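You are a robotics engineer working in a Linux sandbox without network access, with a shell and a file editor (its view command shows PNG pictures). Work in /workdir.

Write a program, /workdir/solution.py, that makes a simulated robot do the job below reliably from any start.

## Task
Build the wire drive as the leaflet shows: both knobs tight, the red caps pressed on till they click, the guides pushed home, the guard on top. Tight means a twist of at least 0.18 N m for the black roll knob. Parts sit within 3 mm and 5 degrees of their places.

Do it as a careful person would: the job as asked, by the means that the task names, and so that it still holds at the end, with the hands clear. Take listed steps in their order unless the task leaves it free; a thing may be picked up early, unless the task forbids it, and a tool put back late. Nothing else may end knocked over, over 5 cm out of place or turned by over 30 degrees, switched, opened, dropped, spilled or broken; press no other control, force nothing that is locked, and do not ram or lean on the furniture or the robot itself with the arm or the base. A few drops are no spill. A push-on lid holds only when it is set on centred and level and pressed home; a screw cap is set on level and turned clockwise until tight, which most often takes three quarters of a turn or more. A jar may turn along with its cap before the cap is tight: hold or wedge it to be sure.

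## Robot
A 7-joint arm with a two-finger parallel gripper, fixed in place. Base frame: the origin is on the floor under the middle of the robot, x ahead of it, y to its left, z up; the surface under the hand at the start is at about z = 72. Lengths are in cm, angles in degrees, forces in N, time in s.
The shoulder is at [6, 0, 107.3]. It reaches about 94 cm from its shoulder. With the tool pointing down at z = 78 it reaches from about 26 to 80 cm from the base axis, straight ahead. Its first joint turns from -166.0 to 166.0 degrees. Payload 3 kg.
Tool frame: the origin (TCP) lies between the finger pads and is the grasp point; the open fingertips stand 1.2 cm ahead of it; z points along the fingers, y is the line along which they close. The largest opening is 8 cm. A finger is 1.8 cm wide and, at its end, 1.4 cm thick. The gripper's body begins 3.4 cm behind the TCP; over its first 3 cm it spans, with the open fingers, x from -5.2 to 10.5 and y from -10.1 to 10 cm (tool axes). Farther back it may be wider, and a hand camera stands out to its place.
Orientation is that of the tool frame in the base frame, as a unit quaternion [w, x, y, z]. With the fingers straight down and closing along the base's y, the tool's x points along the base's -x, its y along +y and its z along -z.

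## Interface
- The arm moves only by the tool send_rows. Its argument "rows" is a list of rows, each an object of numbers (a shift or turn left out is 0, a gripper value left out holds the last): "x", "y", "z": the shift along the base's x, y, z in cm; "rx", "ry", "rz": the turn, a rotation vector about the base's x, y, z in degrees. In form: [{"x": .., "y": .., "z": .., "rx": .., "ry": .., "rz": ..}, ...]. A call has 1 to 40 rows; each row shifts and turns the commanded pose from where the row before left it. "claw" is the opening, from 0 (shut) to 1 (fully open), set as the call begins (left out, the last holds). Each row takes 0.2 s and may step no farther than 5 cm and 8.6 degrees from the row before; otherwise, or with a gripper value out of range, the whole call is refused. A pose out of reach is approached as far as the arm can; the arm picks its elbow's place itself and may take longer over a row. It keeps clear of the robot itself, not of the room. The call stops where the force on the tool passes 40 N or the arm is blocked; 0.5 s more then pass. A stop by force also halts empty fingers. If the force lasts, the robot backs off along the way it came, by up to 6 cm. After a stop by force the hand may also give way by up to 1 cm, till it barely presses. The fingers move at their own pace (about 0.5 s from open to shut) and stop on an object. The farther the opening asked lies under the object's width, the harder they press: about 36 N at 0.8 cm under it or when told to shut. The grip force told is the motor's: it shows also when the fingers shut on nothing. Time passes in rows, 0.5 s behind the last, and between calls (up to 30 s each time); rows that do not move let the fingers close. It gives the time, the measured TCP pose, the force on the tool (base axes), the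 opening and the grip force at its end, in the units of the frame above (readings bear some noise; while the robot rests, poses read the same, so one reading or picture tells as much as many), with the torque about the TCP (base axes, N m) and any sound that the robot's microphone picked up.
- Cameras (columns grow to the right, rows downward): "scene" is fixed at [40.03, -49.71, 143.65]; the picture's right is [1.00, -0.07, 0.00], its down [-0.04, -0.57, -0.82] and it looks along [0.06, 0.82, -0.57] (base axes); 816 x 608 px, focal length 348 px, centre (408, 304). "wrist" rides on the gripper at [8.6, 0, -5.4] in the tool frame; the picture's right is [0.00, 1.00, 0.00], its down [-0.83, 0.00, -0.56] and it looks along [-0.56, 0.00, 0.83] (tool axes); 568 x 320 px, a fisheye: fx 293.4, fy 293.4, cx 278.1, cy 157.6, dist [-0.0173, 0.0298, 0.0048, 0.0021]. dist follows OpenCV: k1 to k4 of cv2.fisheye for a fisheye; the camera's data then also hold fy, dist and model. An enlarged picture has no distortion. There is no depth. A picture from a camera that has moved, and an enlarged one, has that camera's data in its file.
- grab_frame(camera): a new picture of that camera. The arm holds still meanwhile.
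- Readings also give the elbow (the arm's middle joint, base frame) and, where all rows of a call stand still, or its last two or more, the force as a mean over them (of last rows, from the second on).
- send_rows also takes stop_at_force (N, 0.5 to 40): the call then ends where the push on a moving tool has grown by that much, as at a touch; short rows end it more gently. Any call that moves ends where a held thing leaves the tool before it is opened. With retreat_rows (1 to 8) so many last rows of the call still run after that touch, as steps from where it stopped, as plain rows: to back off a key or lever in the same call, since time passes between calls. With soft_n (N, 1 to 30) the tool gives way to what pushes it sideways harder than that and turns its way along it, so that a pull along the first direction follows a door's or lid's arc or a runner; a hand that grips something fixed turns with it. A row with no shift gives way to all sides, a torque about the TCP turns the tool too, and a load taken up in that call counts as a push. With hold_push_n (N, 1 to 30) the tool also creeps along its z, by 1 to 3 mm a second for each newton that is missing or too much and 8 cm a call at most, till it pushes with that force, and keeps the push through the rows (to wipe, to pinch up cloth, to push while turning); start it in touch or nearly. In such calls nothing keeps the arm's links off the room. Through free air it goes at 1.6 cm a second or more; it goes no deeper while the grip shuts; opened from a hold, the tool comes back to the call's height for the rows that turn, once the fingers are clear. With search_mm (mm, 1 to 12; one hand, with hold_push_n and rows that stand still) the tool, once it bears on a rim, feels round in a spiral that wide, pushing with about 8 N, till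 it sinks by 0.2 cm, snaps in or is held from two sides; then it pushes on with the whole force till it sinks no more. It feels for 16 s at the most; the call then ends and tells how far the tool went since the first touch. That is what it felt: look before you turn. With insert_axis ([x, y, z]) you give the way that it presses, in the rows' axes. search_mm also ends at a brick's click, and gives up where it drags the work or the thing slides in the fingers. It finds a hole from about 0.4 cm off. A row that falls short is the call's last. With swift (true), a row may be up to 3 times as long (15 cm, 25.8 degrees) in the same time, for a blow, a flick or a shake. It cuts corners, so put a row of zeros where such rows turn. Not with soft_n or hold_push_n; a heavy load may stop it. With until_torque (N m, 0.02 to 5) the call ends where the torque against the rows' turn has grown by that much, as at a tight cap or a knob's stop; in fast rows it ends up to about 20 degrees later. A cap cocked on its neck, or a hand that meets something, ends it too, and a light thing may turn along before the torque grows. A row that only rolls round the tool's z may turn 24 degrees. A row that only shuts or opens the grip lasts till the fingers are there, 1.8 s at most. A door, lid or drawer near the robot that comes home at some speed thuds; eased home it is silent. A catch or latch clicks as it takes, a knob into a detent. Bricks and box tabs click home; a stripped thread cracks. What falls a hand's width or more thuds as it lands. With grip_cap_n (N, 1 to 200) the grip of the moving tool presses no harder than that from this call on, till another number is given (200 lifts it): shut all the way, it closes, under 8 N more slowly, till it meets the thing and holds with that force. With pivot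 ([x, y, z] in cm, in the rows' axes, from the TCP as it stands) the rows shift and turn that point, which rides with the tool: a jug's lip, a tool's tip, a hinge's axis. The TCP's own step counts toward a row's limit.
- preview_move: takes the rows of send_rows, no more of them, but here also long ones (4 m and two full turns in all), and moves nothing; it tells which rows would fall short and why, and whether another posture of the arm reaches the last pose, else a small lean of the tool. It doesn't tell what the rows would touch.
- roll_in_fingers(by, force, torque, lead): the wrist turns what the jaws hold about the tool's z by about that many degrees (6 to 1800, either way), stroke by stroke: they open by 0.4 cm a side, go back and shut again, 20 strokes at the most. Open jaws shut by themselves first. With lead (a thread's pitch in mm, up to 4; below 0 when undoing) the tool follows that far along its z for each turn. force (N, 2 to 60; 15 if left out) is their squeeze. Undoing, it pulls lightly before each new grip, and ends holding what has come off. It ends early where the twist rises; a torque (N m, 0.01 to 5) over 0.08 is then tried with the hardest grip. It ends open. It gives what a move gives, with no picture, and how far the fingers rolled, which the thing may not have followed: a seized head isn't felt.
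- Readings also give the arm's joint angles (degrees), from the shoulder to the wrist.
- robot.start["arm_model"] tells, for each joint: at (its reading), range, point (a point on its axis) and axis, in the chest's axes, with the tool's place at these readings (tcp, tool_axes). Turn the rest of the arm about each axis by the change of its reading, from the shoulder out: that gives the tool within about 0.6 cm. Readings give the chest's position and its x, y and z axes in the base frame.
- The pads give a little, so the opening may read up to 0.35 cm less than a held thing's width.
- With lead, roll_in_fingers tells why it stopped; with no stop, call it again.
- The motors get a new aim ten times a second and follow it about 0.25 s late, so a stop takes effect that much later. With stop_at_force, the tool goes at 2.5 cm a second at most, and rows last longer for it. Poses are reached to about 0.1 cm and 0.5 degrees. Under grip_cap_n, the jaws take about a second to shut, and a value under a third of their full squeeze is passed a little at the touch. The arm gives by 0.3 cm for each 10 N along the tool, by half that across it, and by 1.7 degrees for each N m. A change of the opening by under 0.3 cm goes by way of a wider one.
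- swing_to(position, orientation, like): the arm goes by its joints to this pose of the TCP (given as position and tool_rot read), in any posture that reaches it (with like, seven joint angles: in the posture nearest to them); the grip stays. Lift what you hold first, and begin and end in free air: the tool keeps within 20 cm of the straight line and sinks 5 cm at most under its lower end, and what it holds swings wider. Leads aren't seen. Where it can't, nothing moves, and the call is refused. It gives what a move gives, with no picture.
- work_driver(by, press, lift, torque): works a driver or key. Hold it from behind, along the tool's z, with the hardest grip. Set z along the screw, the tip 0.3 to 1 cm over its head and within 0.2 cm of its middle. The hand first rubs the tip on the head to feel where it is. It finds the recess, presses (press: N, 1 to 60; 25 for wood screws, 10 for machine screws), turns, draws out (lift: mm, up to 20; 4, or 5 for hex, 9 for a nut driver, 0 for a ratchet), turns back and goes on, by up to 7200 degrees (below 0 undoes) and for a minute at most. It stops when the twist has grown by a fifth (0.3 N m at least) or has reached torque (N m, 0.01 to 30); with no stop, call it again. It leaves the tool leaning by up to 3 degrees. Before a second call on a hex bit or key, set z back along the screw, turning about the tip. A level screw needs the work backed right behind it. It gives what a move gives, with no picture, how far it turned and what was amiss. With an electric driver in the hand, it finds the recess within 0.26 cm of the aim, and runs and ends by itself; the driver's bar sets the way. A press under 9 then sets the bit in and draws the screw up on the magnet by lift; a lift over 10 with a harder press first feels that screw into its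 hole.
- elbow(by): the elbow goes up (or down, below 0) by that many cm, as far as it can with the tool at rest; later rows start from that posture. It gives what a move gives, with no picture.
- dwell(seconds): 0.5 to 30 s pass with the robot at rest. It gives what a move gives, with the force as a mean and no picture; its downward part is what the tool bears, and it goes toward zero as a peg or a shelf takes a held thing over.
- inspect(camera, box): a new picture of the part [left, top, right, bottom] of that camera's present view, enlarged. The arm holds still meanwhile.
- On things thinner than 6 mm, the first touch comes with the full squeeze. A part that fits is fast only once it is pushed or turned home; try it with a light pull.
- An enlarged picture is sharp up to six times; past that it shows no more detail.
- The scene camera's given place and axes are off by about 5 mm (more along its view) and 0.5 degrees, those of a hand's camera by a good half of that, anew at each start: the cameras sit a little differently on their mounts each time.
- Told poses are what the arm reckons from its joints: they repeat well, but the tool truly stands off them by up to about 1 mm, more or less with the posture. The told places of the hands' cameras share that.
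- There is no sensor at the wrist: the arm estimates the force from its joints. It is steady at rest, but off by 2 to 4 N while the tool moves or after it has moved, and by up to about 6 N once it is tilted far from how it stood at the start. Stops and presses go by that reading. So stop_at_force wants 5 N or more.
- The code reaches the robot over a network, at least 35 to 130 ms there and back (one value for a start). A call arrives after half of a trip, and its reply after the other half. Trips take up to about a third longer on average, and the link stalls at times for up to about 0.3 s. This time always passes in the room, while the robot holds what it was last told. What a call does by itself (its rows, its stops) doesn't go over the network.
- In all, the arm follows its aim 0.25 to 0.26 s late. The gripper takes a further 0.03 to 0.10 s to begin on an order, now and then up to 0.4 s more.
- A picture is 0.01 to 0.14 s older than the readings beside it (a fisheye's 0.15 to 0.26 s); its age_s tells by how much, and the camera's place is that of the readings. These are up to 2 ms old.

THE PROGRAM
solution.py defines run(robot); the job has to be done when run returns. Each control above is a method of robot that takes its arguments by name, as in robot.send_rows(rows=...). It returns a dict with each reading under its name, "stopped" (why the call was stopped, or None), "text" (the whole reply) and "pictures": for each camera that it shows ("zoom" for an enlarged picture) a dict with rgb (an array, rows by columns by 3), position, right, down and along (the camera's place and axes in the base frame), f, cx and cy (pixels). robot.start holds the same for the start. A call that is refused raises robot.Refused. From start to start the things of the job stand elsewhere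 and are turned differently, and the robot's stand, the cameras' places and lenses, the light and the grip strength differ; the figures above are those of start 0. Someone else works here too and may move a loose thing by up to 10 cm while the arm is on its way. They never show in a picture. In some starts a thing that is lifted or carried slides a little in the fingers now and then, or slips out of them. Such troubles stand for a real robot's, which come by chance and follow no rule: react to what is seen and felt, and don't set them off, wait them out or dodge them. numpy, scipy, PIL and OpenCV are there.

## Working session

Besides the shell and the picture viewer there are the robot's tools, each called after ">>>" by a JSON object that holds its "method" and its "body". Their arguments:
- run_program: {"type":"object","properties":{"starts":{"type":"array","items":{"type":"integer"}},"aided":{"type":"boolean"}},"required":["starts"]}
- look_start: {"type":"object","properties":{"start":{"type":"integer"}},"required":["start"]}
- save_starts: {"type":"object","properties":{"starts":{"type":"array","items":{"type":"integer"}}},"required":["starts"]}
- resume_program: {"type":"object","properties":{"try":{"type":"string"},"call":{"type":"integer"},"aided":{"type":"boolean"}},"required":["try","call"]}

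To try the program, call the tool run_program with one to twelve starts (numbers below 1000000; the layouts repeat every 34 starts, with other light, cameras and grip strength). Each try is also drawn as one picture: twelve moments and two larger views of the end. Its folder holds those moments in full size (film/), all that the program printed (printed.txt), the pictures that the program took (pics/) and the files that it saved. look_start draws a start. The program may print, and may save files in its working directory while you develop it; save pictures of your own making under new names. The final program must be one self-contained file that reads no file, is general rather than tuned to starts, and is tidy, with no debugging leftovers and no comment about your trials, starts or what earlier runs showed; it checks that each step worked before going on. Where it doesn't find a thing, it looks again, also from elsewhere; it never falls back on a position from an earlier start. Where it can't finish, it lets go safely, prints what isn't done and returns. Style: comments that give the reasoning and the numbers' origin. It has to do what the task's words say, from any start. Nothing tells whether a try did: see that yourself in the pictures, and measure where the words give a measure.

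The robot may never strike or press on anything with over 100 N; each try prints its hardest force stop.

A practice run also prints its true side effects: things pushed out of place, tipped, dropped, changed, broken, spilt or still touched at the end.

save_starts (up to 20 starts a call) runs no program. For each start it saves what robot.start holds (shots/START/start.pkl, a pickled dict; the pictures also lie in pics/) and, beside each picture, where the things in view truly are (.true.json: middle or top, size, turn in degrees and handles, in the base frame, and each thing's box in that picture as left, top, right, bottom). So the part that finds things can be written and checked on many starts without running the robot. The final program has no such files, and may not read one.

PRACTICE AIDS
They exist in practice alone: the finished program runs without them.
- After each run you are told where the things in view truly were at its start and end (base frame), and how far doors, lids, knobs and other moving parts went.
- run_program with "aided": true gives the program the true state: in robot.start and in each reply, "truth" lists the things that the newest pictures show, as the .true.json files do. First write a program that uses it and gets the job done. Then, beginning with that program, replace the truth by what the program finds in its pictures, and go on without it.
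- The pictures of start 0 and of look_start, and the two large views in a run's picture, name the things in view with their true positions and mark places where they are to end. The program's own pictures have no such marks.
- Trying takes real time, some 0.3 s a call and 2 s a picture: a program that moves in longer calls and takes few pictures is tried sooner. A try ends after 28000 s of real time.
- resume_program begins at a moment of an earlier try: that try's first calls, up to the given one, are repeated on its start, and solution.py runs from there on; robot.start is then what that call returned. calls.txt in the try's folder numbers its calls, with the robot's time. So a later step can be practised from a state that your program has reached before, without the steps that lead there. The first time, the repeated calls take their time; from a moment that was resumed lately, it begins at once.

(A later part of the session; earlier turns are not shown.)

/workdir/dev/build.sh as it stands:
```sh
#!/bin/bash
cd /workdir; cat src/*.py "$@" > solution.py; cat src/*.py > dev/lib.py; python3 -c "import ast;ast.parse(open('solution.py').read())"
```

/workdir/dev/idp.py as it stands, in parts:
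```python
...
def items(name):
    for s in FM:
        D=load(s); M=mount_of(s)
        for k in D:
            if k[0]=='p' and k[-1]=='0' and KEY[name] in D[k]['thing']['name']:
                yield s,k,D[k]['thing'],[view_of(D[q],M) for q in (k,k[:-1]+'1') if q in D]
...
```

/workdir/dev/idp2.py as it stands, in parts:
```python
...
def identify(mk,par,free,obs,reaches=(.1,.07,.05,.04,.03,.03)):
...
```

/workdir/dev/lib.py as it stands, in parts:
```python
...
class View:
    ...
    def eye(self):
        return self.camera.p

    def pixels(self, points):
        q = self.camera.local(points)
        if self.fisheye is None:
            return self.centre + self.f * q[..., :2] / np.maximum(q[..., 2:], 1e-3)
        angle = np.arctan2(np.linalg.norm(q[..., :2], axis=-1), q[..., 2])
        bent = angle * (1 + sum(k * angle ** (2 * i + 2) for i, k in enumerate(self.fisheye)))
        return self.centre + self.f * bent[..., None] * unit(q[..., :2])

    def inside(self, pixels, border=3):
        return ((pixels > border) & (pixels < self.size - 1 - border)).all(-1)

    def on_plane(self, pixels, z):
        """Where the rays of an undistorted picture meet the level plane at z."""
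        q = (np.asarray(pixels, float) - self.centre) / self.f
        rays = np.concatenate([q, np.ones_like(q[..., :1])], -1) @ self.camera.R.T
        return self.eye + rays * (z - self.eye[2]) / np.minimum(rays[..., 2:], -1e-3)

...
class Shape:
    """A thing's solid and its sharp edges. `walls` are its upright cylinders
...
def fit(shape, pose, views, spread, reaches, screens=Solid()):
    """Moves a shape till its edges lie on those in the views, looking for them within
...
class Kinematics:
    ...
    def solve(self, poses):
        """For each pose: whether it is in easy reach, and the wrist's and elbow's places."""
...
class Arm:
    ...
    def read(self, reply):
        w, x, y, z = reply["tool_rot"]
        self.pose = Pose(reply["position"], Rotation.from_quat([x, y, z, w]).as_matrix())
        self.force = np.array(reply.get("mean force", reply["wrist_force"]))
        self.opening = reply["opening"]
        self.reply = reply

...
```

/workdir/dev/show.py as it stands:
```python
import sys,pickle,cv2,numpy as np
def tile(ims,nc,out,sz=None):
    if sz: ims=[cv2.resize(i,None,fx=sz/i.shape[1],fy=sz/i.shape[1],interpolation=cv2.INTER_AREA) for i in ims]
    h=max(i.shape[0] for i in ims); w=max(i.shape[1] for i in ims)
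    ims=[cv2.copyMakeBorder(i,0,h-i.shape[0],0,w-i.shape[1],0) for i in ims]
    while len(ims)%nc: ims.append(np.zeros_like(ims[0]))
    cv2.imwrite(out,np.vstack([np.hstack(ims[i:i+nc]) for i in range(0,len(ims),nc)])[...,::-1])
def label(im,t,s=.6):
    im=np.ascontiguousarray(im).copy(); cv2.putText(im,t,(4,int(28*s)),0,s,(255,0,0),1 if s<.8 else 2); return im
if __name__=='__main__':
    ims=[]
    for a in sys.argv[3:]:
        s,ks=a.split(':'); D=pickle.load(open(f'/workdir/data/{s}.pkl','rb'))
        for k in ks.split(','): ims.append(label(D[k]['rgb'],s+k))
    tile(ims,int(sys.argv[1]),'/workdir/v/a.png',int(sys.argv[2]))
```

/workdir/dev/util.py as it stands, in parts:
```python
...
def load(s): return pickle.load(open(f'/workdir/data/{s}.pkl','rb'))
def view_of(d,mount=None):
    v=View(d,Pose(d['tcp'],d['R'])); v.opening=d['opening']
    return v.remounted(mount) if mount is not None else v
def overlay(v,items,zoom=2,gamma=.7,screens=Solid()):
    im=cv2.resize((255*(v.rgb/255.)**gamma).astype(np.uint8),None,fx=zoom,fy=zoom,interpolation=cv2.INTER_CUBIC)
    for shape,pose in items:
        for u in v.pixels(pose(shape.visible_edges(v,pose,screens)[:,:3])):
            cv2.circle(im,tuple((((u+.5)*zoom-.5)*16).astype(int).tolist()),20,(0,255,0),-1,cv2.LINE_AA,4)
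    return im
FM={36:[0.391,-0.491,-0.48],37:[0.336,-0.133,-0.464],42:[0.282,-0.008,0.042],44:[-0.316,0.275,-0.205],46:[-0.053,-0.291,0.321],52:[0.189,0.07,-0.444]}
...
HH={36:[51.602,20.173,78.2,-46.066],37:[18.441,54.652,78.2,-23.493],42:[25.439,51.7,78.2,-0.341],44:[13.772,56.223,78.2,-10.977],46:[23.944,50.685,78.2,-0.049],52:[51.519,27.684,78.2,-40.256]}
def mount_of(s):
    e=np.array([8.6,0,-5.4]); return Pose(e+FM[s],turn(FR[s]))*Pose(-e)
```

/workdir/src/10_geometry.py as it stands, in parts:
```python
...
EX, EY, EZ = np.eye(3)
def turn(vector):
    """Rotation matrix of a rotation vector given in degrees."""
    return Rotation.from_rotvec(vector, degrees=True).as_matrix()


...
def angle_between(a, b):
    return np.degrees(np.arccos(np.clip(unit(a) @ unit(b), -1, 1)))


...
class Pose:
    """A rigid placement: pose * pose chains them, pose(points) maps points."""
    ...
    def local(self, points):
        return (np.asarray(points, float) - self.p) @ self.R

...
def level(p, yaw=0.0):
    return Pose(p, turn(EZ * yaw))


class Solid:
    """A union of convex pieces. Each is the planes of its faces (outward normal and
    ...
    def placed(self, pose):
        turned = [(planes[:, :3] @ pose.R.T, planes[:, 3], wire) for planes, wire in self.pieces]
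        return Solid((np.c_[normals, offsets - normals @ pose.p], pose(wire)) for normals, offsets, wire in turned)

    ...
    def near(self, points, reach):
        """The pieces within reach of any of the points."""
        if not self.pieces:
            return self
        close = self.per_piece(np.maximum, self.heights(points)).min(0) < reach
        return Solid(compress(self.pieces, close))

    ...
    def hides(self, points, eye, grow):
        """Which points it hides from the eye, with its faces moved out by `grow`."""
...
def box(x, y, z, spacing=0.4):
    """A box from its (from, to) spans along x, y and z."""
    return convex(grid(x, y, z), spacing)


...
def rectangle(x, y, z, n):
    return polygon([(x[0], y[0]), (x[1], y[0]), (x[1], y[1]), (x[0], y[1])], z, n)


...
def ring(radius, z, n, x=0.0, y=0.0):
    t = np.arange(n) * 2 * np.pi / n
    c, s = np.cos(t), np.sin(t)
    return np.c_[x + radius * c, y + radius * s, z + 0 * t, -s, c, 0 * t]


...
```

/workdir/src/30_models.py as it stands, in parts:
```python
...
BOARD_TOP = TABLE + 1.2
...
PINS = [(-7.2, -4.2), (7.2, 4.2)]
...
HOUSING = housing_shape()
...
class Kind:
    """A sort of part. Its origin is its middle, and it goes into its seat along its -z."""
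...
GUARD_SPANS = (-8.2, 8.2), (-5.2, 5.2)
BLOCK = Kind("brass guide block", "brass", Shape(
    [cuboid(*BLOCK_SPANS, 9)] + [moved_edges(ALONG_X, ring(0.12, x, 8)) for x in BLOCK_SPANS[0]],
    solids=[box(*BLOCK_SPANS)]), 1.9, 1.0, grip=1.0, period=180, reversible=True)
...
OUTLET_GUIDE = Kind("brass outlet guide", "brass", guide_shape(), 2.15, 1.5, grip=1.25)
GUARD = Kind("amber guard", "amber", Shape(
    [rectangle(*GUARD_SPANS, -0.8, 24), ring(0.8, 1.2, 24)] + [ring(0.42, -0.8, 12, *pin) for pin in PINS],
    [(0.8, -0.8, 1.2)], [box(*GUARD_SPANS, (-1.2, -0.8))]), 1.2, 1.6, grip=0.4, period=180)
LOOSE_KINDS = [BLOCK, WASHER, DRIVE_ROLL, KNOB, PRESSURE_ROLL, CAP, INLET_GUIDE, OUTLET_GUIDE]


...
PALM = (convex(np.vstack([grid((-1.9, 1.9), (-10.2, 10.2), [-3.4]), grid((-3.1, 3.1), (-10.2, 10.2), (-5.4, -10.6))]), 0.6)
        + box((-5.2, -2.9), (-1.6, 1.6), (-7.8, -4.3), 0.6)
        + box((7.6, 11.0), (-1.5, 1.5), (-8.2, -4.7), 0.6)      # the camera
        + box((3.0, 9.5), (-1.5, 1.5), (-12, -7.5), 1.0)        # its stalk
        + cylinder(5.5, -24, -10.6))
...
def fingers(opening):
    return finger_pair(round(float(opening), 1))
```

View /workdir/v/a.png

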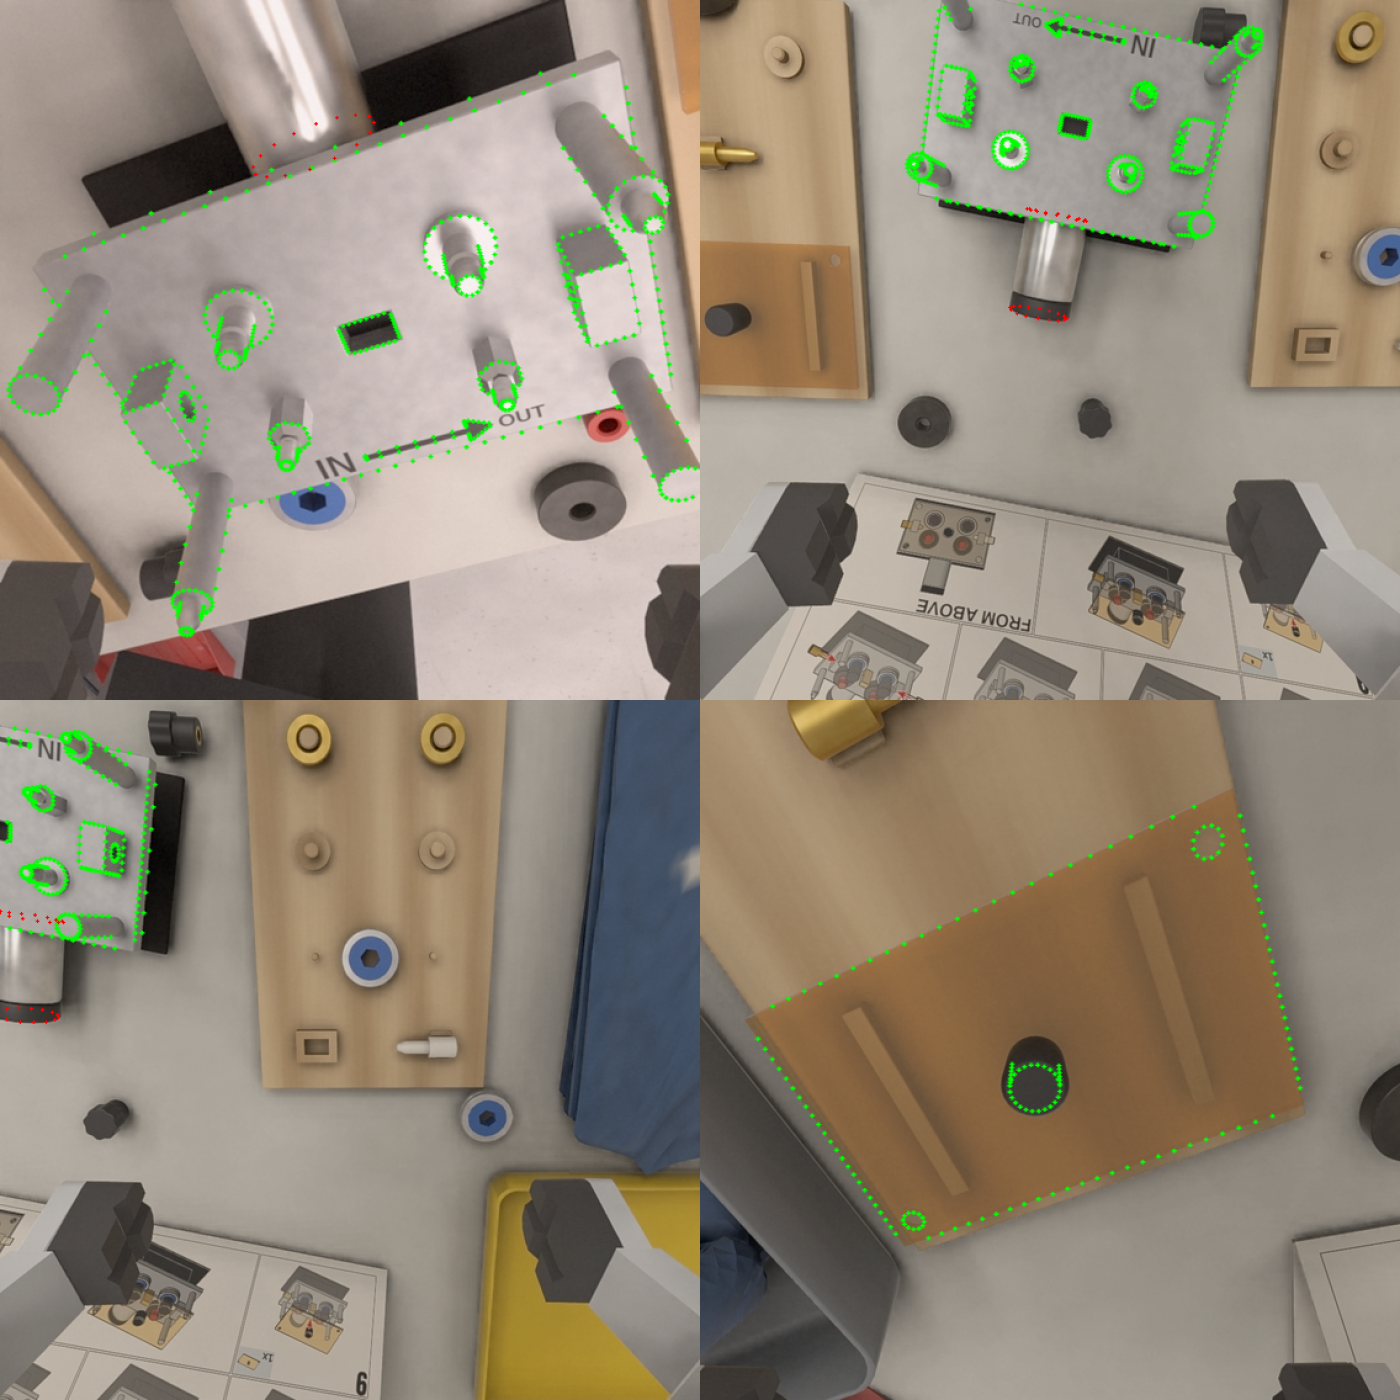

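```bash
cd /workdir && cat > dev/idq.py <<'E'
from idp2 import *
def mkg(p):
    g=type('o',(),p); sp=(-g.a,g.a),(-g.b,g.b)
    return Shape([rectangle(*sp,-.8,24),ring(g.r,g.h,24),ring(g.r,-.8,24)]+[ring(g.c,-.8,12,s*g.x,s*g.y) for s in(-1,1)],[(g.r,-.8,g.h)],[box(*sp,(-1.2,-.8))])
obs=[]
par=dict(a=8.2,b=5.2,r=1.02,h=1.2,c=.42,x=7.2,y=4.2)
for s in FM:
    D=load(s)
    for k in D:
        if k[0]=='p' and 'amber' in D[k]['thing']['name']:
            t=D[k]['thing']; obs.append([view_of(D[k],mount_of(s)),level(t['centre'],t['yaw']),np.array([.3,.3,.1,.2,.2,1]),Solid()])
par,ag=identify(mkg,par,list(par),obs,(.3,.2,.15,.1,.07,.05,.05)); print({k:round(float(x),3) for k,x in par.items()},ag)
tile([overlay(o[0],[(mkg(par),o[1])],1) for o in obs],3,'v/a.png')
E
python3 dev/idq.py
```

```text
Traceback (most recent call last):
  File "/workdir/dev/idq.py", line 12, in <module>
    par,ag=identify(mkg,par,list(par),obs,(.3,.2,.15,.1,.07,.05,.05)); print({k:round(float(x),3) for k,x in par.items()},ag)
           ~~~~~~~~^^^^^^^^^^^^^^^^^^^^^^^^^^^^^^^^^^^^^^^^^^^^^^^^^^
  File "/workdir/dev/idp2.py", line 11, in identify
    eye=P.local(v.eye); E=all_edges(sh,eye); ok=~hidden(E[:,:3],eye,sh.solids)&v.inside(v.pixels(P(E[:,:3])))&~hidden(P(E[:,:3]),v.eye,scr,.05)
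                          ~~~~~~~~~^^^^^^^^
  File "/workdir/dev/idp2.py", line 2, in all_edges
    def all_edges(sh,eye): return np.vstack([sh.edges]+[flanks(eye,r,z0,z1,6,x,y) for r,z0,z1,x,y in sh.walls])
                                                                                      ^^^^^^^^^^^
ValueError: not enough values to unpack (expected 5, got 3)
```

View /workdir/v/a.png

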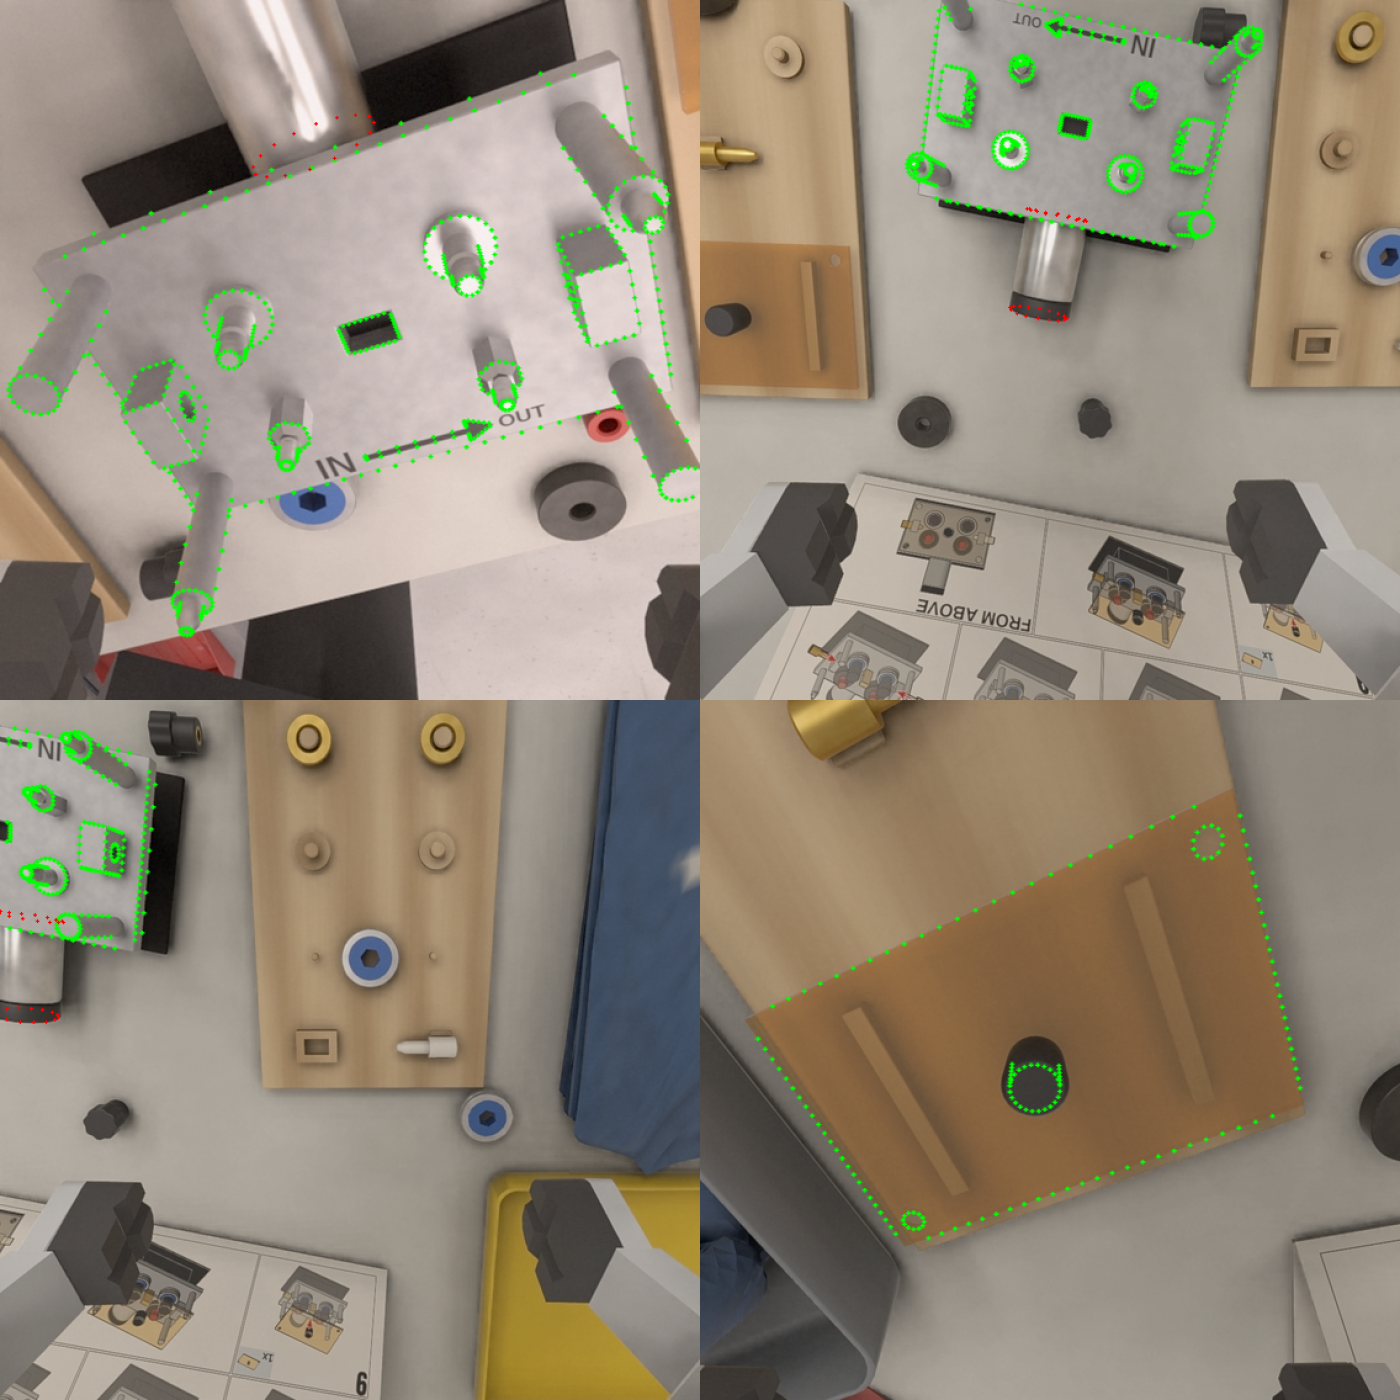

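```bash
cd /workdir && sed -i 's/flanks(eye,r,z0,z1,6,x,y) for r,z0,z1,x,y in sh.walls/flanks(eye,*w) for w in sh.walls/; s/~hidden(E\[:,:3\],eye,sh.solids)/~sh.solid.hides(E[:,:3],eye,-.02)/; s/~hidden(P(E\[:,:3\]),v.eye,scr,.05)/~scr.hides(P(E[:,:3]),v.eye,.04)/' dev/idp2.py && python3 dev/idq.py
```

```text
{'a': 8.204, 'b': 5.201, 'r': 0.975, 'h': 1.248, 'c': 0.39, 'x': 7.193, 'y': 4.196} [0.867 0.882 0.897 0.886 0.883 0.89 ]
```

```bash
cd /workdir && python3 - <<'E'
s=open('src/30_models.py').read()
a=s.index('GUARD = Kind'); b=s.index('LOOSE_KINDS')
s=s[:a]+'''GUARD = Kind("amber guard", "amber", Shape(
    [rectangle(*GUARD_SPANS, -0.8, 24), ring(0.98, 1.22, 24), ring(0.98, -0.8, 24)]
    + [ring(0.39, -0.8, 12, *pin) for pin in PINS],
    [(0.98, -0.8, 1.2)], [box(*GUARD_SPANS, (-1.2, -0.8))]), 1.2, 2.0, grip=0.4, period=180)
'''+s[b:]
open('src/30_models.py','w').write(s)
E
cat > src/35_find.py <<'E'


# ---------------------------------------------------------------------------
# Finding parts
# ---------------------------------------------------------------------------

@dataclass(eq=False)
class Part:
    kind: Kind
    pose: Pose
    score: float = 1.0

    @property
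    def solid(self):
        return self.kind.shape.solid.placed(self.pose)


def disc(radius):
    return cv2.getStructuringElement(cv2.MORPH_ELLIPSE, (2 * max(1, int(radius)) + 1,) * 2)


def tones(view, white):
    """Brightness, redness and yellowness, all relative to the table's colour. Measured:
    wood 0.6, 0.2, 0.3; brass 0.6, 0.2, 0.8; blue 0.5, -0.5, -0.6; red 0.5, 1.0, 0.1; black 0.3, 0, 0."""
    colour = (cv2.GaussianBlur(view.rgb, (0, 0), 0.8).astype(np.float32) + 2) / np.float32(white)
    red, green, blue = np.moveaxis(colour, -1, 0)
    return colour.mean(-1), np.log(red / green), np.log(green / blue)


def colour_masks(view, colour, white, scale):
    """Masks of one colour, at several strictnesses since shadows and reflections shift it."""
    bright, red, yellow = tones(view, white)
    if colour == "brass":
        return [(yellow > least) & (yellow < 1.2) & (red < 0.42) & (bright > 0.25) for least in (0.55, 0.42)]
    if colour == "blue":
        return [(yellow < -0.35) & (red < -0.22)]
    if colour == "red":
        return [(red > 0.55) & (yellow < 0.45)]
    if colour == "black":       # the housing's foot is blacker than any part
        return [(bright > 0.14) & (bright < most) & (abs(red) < 0.3) & (yellow > -0.2) for most in (0.42, 0.33, 0.52)]
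    # White shows against the pale table only as a narrow thing brighter than its surroundings.
    side = int(2.2 * scale)
    around = cv2.morphologyEx(bright, cv2.MORPH_OPEN, np.ones((side, side), np.uint8))
    return [(yellow < 0.15) & (abs(red) < 0.12) & (bright > 0.55) & (bright > more * around) for more in (1.08, 1.2)]


def filled(size, pixels):
    mask = np.zeros(size[::-1], np.uint8)
    return cv2.fillConvexPoly(mask, cv2.convexHull(np.clip(pixels, -9999, 9999).round().astype(np.int32)), 1) > 0


def resting_axes(kind):
    """The ways in which a part may lie, as rotations: on either end, on its side or on a slope."""
    if kind is BLOCK:
        lies = [np.eye(3), turn(EX * 90), turn(EY * 90)]
        return [turn(EZ * yaw) @ lie for lie in lies for yaw in range(0, 180, 30)]
    ends = [0] if kind.reversible else [0, 180]
    slopes = [(yaw, end + 25) for end in ends for yaw in range(0, 360, 60)]
    sides = [(yaw, 90) for yaw in range(0, 360, 45)]
    return [turn(EZ * yaw) @ turn(EY * tilt) for yaw, tilt in [(0, end) for end in ends] + slopes + sides]


def fit_outline(kind, contour, view, ground):
    """Poses of a part on the ground whose outline spans the contour in every direction,
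    with the misfit of each in cm."""
    directions = ring(1, 0, 24)[:, :2]
    span = (contour @ directions.T).max(0) + 0.5
    rests = np.array(resting_axes(kind))
    lowest = (kind.shape.solid.wire @ rests[:, 2].T).min(0)
    p = np.array([view.on_plane((contour.min(0) + contour.max(0)) / 2, ground - low) for low in lowest])
    scale, start_z, lean = view.scale(p[0]), p[:, 2].copy(), np.zeros_like(p)
    stiffness = np.array([0.01, 0.01, 0.03, 0.3, 0.3, 0.03])       # it lies about as it was assumed to
    right, down, along = view.camera.R.T
    for _ in range(10):
        R = turn(np.degrees(lean)) @ rests
        arms = kind.outline @ R.transpose(0, 2, 1)
        spans = view.pixels(p[:, None] + arms) @ directions.T
        miss = (span - spans.max(1)) / scale
        arm = np.take_along_axis(arms, spans.argmax(1)[..., None], 1)
        push = directions @ [right, down] - np.outer(span - directions @ view.centre, along) / view.f
        slope = np.concatenate([np.broadcast_to(push, arm.shape), np.cross(arm, push)], 2)
        trusted = (slope / (1 + (miss / 0.15) ** 2)[..., None]).transpose(0, 2, 1)
        strayed = np.c_[0 * p[:, :2], p[:, 2] - start_z, lean]
        step = np.linalg.solve(trusted @ slope + np.diag(stiffness + 0.02),
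                               trusted @ miss[..., None] - (stiffness * strayed)[..., None])[..., 0]
        p, lean = p + step[:, :3], lean + step[:, 3:]
    misfit = np.minimum(abs(miss), 0.5).mean(1) + 0.02 * abs(p[:, 2] - start_z)
    return [(misfit[i], Pose(p[i], R[i])) for i in np.argsort(misfit)]


def spun(pose, angle):
    return Pose(pose.p, pose.R @ turn(EZ * angle))


def refine(kind, pose, view, screens):
    """Fits a roughly placed part's edges. A hex bore or lobes are tried at several spins."""
    spins = np.arange(0, kind.period, 15) if 0 < kind.period < 180 else [0]
    tries = [fit(kind.shape, spun(pose, spin), [view], [0.3, 0.3, 0.3, 8, 8, 8], [0.15, 0.1, 0.06, 0.04], screens)
             for spin in spins]
    return max(tries, key=lambda found: found[1])


def identify(contour, view, kinds, ground, screens):
    """The part that best explains a patch of colour, or None."""
    guesses = sorted(((misfit, kind, pose) for kind in kinds for misfit, pose in fit_outline(kind, contour, view, ground)),
                     key=lambda guess: guess[0])
    patch, tried, parts = filled(view.size, contour), [], []
    for misfit, kind, pose in guesses:
        if misfit > min(0.2, 2 * guesses[0][0] + 0.04) or len(tried) == 5:
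            break
        if any(kind is other and angle_between(pose.axis, axis) < 12 for other, axis in tried):
            continue
        tried.append((kind, pose.axis))
        pose, agreement = refine(kind, pose, view, screens)
        outline = filled(view.size, view.pixels(pose(kind.outline)))
        parts.append(Part(kind, pose, agreement * ((outline & patch).sum() / (outline | patch).sum()) ** 2))
    return max(parts, key=lambda part: part.score, default=None)


def find_parts(view, colours, white, ground_at, screens):
    """The parts of these colours in a view. ground_at(pixel) gives the height of what
    a part seen there would lie on, or None where no part is looked for."""
    scale = view.scale(view.on_plane(view.centre, BOARD_TOP))
    parts = []
    for colour in colours:
        kinds = [kind for kind in LOOSE_KINDS if kind.colour == colour]
        for mask in colour_masks(view, colour, white, scale):
            mask = cv2.morphologyEx(mask.astype(np.uint8), cv2.MORPH_OPEN, disc(0.12 * scale))
            for contour in cv2.findContours(mask, cv2.RETR_EXTERNAL, cv2.CHAIN_APPROX_SIMPLE)[0]:
                contour = contour[:, 0]
                middle = (contour.min(0) + contour.max(0)) / 2
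                # Parts cover 1.6 to 17 square cm; a margin allows for their being nearer or farther.
                if not 0.8 < cv2.contourArea(contour) / scale ** 2 < 50 or not view.inside(contour, 1).all():
                    continue
                ground = ground_at(middle)
                if ground is None or any(part.score > 0.6 and np.linalg.norm(view.pixels(part.pose.p) - middle) < scale
                                         for part in parts):
                    continue
                parts += filter(None, [identify(contour, view, kinds, ground, screens)])
    kept = []
    for part in sorted(parts, key=lambda part: -part.score):
        if part.score > 0.3 and all(np.linalg.norm(part.pose.p - other.pose.p) > 1.3 for other in kept):
            kept.append(part)
    return kept
E
cat >> dev/util.py <<'E'
def white_of(D):
    px=np.vstack([D[f's{i}']['rgb'][200:380].reshape(-1,3) for i in range(6)]).astype(float)
    sat=1-px.min(1)/px.max(1).clip(1); return np.median(px[(sat<.3)&(px.mean(1)>np.percentile(px.mean(1),50))],0)
E
cat > dev/t_find.py <<'E'
from util import *
import sys
mode=sys.argv[1]; ims=[]
for s in FM:
    D=load(s); W=white_of(D); M=mount_of(s); T=[t for t in D['truth'] if any(k.name==t['name'] for k in LOOSE_KINDS)]
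    H=HOUSING.solid.placed(level(HH[s][:3],HH[s][3])); B=[level([*t['centre'][:2],73.2],t['yaw']) for t in D['truth'] if 'board' in t['name']]
    seen=set(); t0=time.time(); sc=[]
    for k in D:
        if k[0]!=mode or k=='start' or (mode=='p' and 'amber' in D[k]['thing']['name']): continue
        v=view_of(D[k],M); scr=H+(fingers(8)+PALM.near([0,0,-3],1)).placed(v.tool)
        def ground(px):
            p=v.on_plane(px,73.8)
            if scr.hides(p[None],v.eye,0)[0]: return None
            return 73.2 if any((abs(b.local(p)[:2])<[8.5,13.5]).all() for b in B) else 72.
        F=find_parts(v,['brass','blue','red','black','white'],W,ground,scr); got=False
        for f in F:
            d=[np.linalg.norm(f.pose.p-t['centre']) for t in T]; i=int(np.argmin(d)); t=T[i]; tl=angle_between(f.pose.axis,EZ)
            if f.kind.reversible: tl=min(tl,180-tl)
            ok=t['name']==f.kind.name and d[i]<(.45 if mode=='p' else 1.5) and (abs(tl-t['tilt'])<6 or mode=='s')
            if ok: seen.add(i); sc.append((round(f.score,2),round(d[i],2),round(abs(tl-t['tilt'])),f.kind.name))
            if mode=='p' and t['centre']==D[k]['thing']['centre']: got=True
            if not ok:
                print(s,k,'BAD',f.kind.name,round(f.score,2),'near',t['name'],f.pose.p-t['centre'],round(tl),t['tilt'])
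                im=overlay(v,[(f.kind.shape,f.pose)],1); u=v.pixels(f.pose.p); ims.append(label(cv2.getRectSubPix(im,(int(8*v.scale(f.pose.p)),)*2,tuple(u)),f'{s}{k}',.4))
        if mode=='p' and not got: print(s,k,'missed',D[k]['thing']['name']); ims.append(label(v.rgb,f'{s}{k}',1.2))
    print(s,'unseen',[T[i]['name'] for i in range(len(T)) if i not in seen],'lowest',sorted(sc)[:3],'max d',max(x[1] for x in sc),'tilt',sorted(x[2] for x in sc)[-4:],round(time.time()-t0,1))
if ims: tile(ims[:40],8,'v/a.png',210)
E
dev/build.sh; python3 dev/t_find.py p
```

```text
36 p11_0 BAD brass guide block 0.71 near brass guide block [ 0.24   0.352 -0.149] 1 0
36 p11_1 BAD brass guide block 0.7 near brass guide block [ 0.187  0.456 -0.31 ] 0 0
36 unseen ['brass guide block'] lowest [(np.float64(0.58), np.float64(0.07), 6, 'red axle cap'), (np.float64(0.61), np.float64(0.21), 2, 'brass outlet guide'), (np.float64(0.67), np.float64(0.24), 0, 'black roll knob')] max d 0.35 tilt [2, 3, 4, 6] 3.6
37 p05_0 BAD red axle cap 0.66 near red axle cap [-0.011  0.099 -0.334] 178 0
37 p06_0 BAD brass guide block 0.52 near brass guide block [-0.837  0.82  -1.304] 31 0
37 p06_1 BAD brass guide block 0.57 near brass guide block [ 0.383  1.507 -1.462] 26 0
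37 p06_1 BAD red axle cap 0.57 near red axle cap [-0.104 -0.107  0.213] 10 0
37 unseen ['red axle cap'] lowest [(np.float64(0.62), np.float64(0.22), 1, 'brass outlet guide'), (np.float64(0.64), np.float64(0.31), 0, 'brass guide block'), (np.float64(0.66), np.float64(0.15), 0, 'brass guide block')] max d 0.31 tilt [2, 3, 3, 3] 3.4
42 p00_0 BAD red axle cap 0.58 near red axle cap [ 0.012  0.135 -0.77 ] 90 90
42 p00_1 BAD red axle cap 0.57 near red axle cap [ 0.238  0.126 -0.539] 86 90
42 p06_0 BAD brass guide block 0.62 near brass guide block [-1.236  0.621 -1.58 ] 25 0
42 unseen ['red axle cap'] lowest [(np.float64(0.62), np.float64(0.13), 2, 'brass outlet guide'), (np.float64(0.66), np.float64(0.1), 0, 'brass guide block'), (np.float64(0.68), np.float64(0.27), 2, 'red axle cap')] max d 0.27 tilt [2, 3, 3, 4] 3.3
44 p01_0 BAD black pressure roll 0.5 near black pressure roll [-0.095 -0.134  0.425] 24 31
44 p02_1 BAD brass guide block 0.4 near brass outlet guide [ 0.634 -0.747  1.997] 16 90
44 p04_0 BAD red axle cap 0.69 near red axle cap [-0.165  0.048 -0.246] 178 0
44 p08_0 BAD brass guide block 0.57 near brass guide block [-0.31  -0.055 -0.477] 1 0
44 p08_0 BAD brass guide block 0.52 near brass guide block [-1.605  0.239 -1.523] 25 0
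44 unseen ['red axle cap'] lowest [(np.float64(0.6), np.float64(0.24), 1, 'brass outlet guide'), (np.float64(0.62), np.float64(0.14), 1, 'black roll knob'), (np.float64(0.71), np.float64(0.05), 3, 'brass thrust washer')] max d 0.24 tilt [2, 2, 3, 3] 3.8
46 p00_0 BAD black pressure roll 0.32 near black pressure roll [-0.017  0.233  0.526] 8 0
46 p01_0 BAD brass guide block 0.45 near brass outlet guide [ 0.429 -0.732  1.838] 17 90
46 p07_0 BAD brass guide block 0.76 near brass guide block [ 0.004  0.172 -0.477] 90 90
46 p07_0 BAD brass guide block 0.53 near brass guide block [-0.004 -0.473  1.305] 46 90
46 p07_1 BAD brass guide block 0.54 near brass guide block [-0.96   0.65  -0.507] 44 90
46 p11_0 missed black roll knob
46 unseen ['black pressure roll', 'brass guide block', 'black roll knob'] lowest [(np.float64(0.6), np.float64(0.25), 1, 'brass outlet guide'), (np.float64(0.64), np.float64(0.34), 2, 'red axle cap'), (np.float64(0.65), np.float64(0.31), 2, 'red axle cap')] max d 0.34 tilt [2, 3, 3, 4] 3.3
52 p00_0 BAD black pressure roll 0.4 near black pressure roll [ 0.159  0.574 -0.513] 23 0
52 p01_0 BAD red axle cap 0.72 near red axle cap [ 0.189 -0.01  -0.254] 178 0
52 p08_1 BAD black pressure roll 0.37 near black roll knob [1.328 1.318 1.779] 56 155
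52 unseen ['black pressure roll', 'red axle cap'] lowest [(np.float64(0.58), np.float64(0.44), 0, 'brass guide block'), (np.float64(0.6), np.float64(0.26), 2, 'brass outlet guide'), (np.float64(0.64), np.float64(0.33), 1, 'black roll knob')] max d 0.44 tilt [2, 2, 3, 4] 3.5
```

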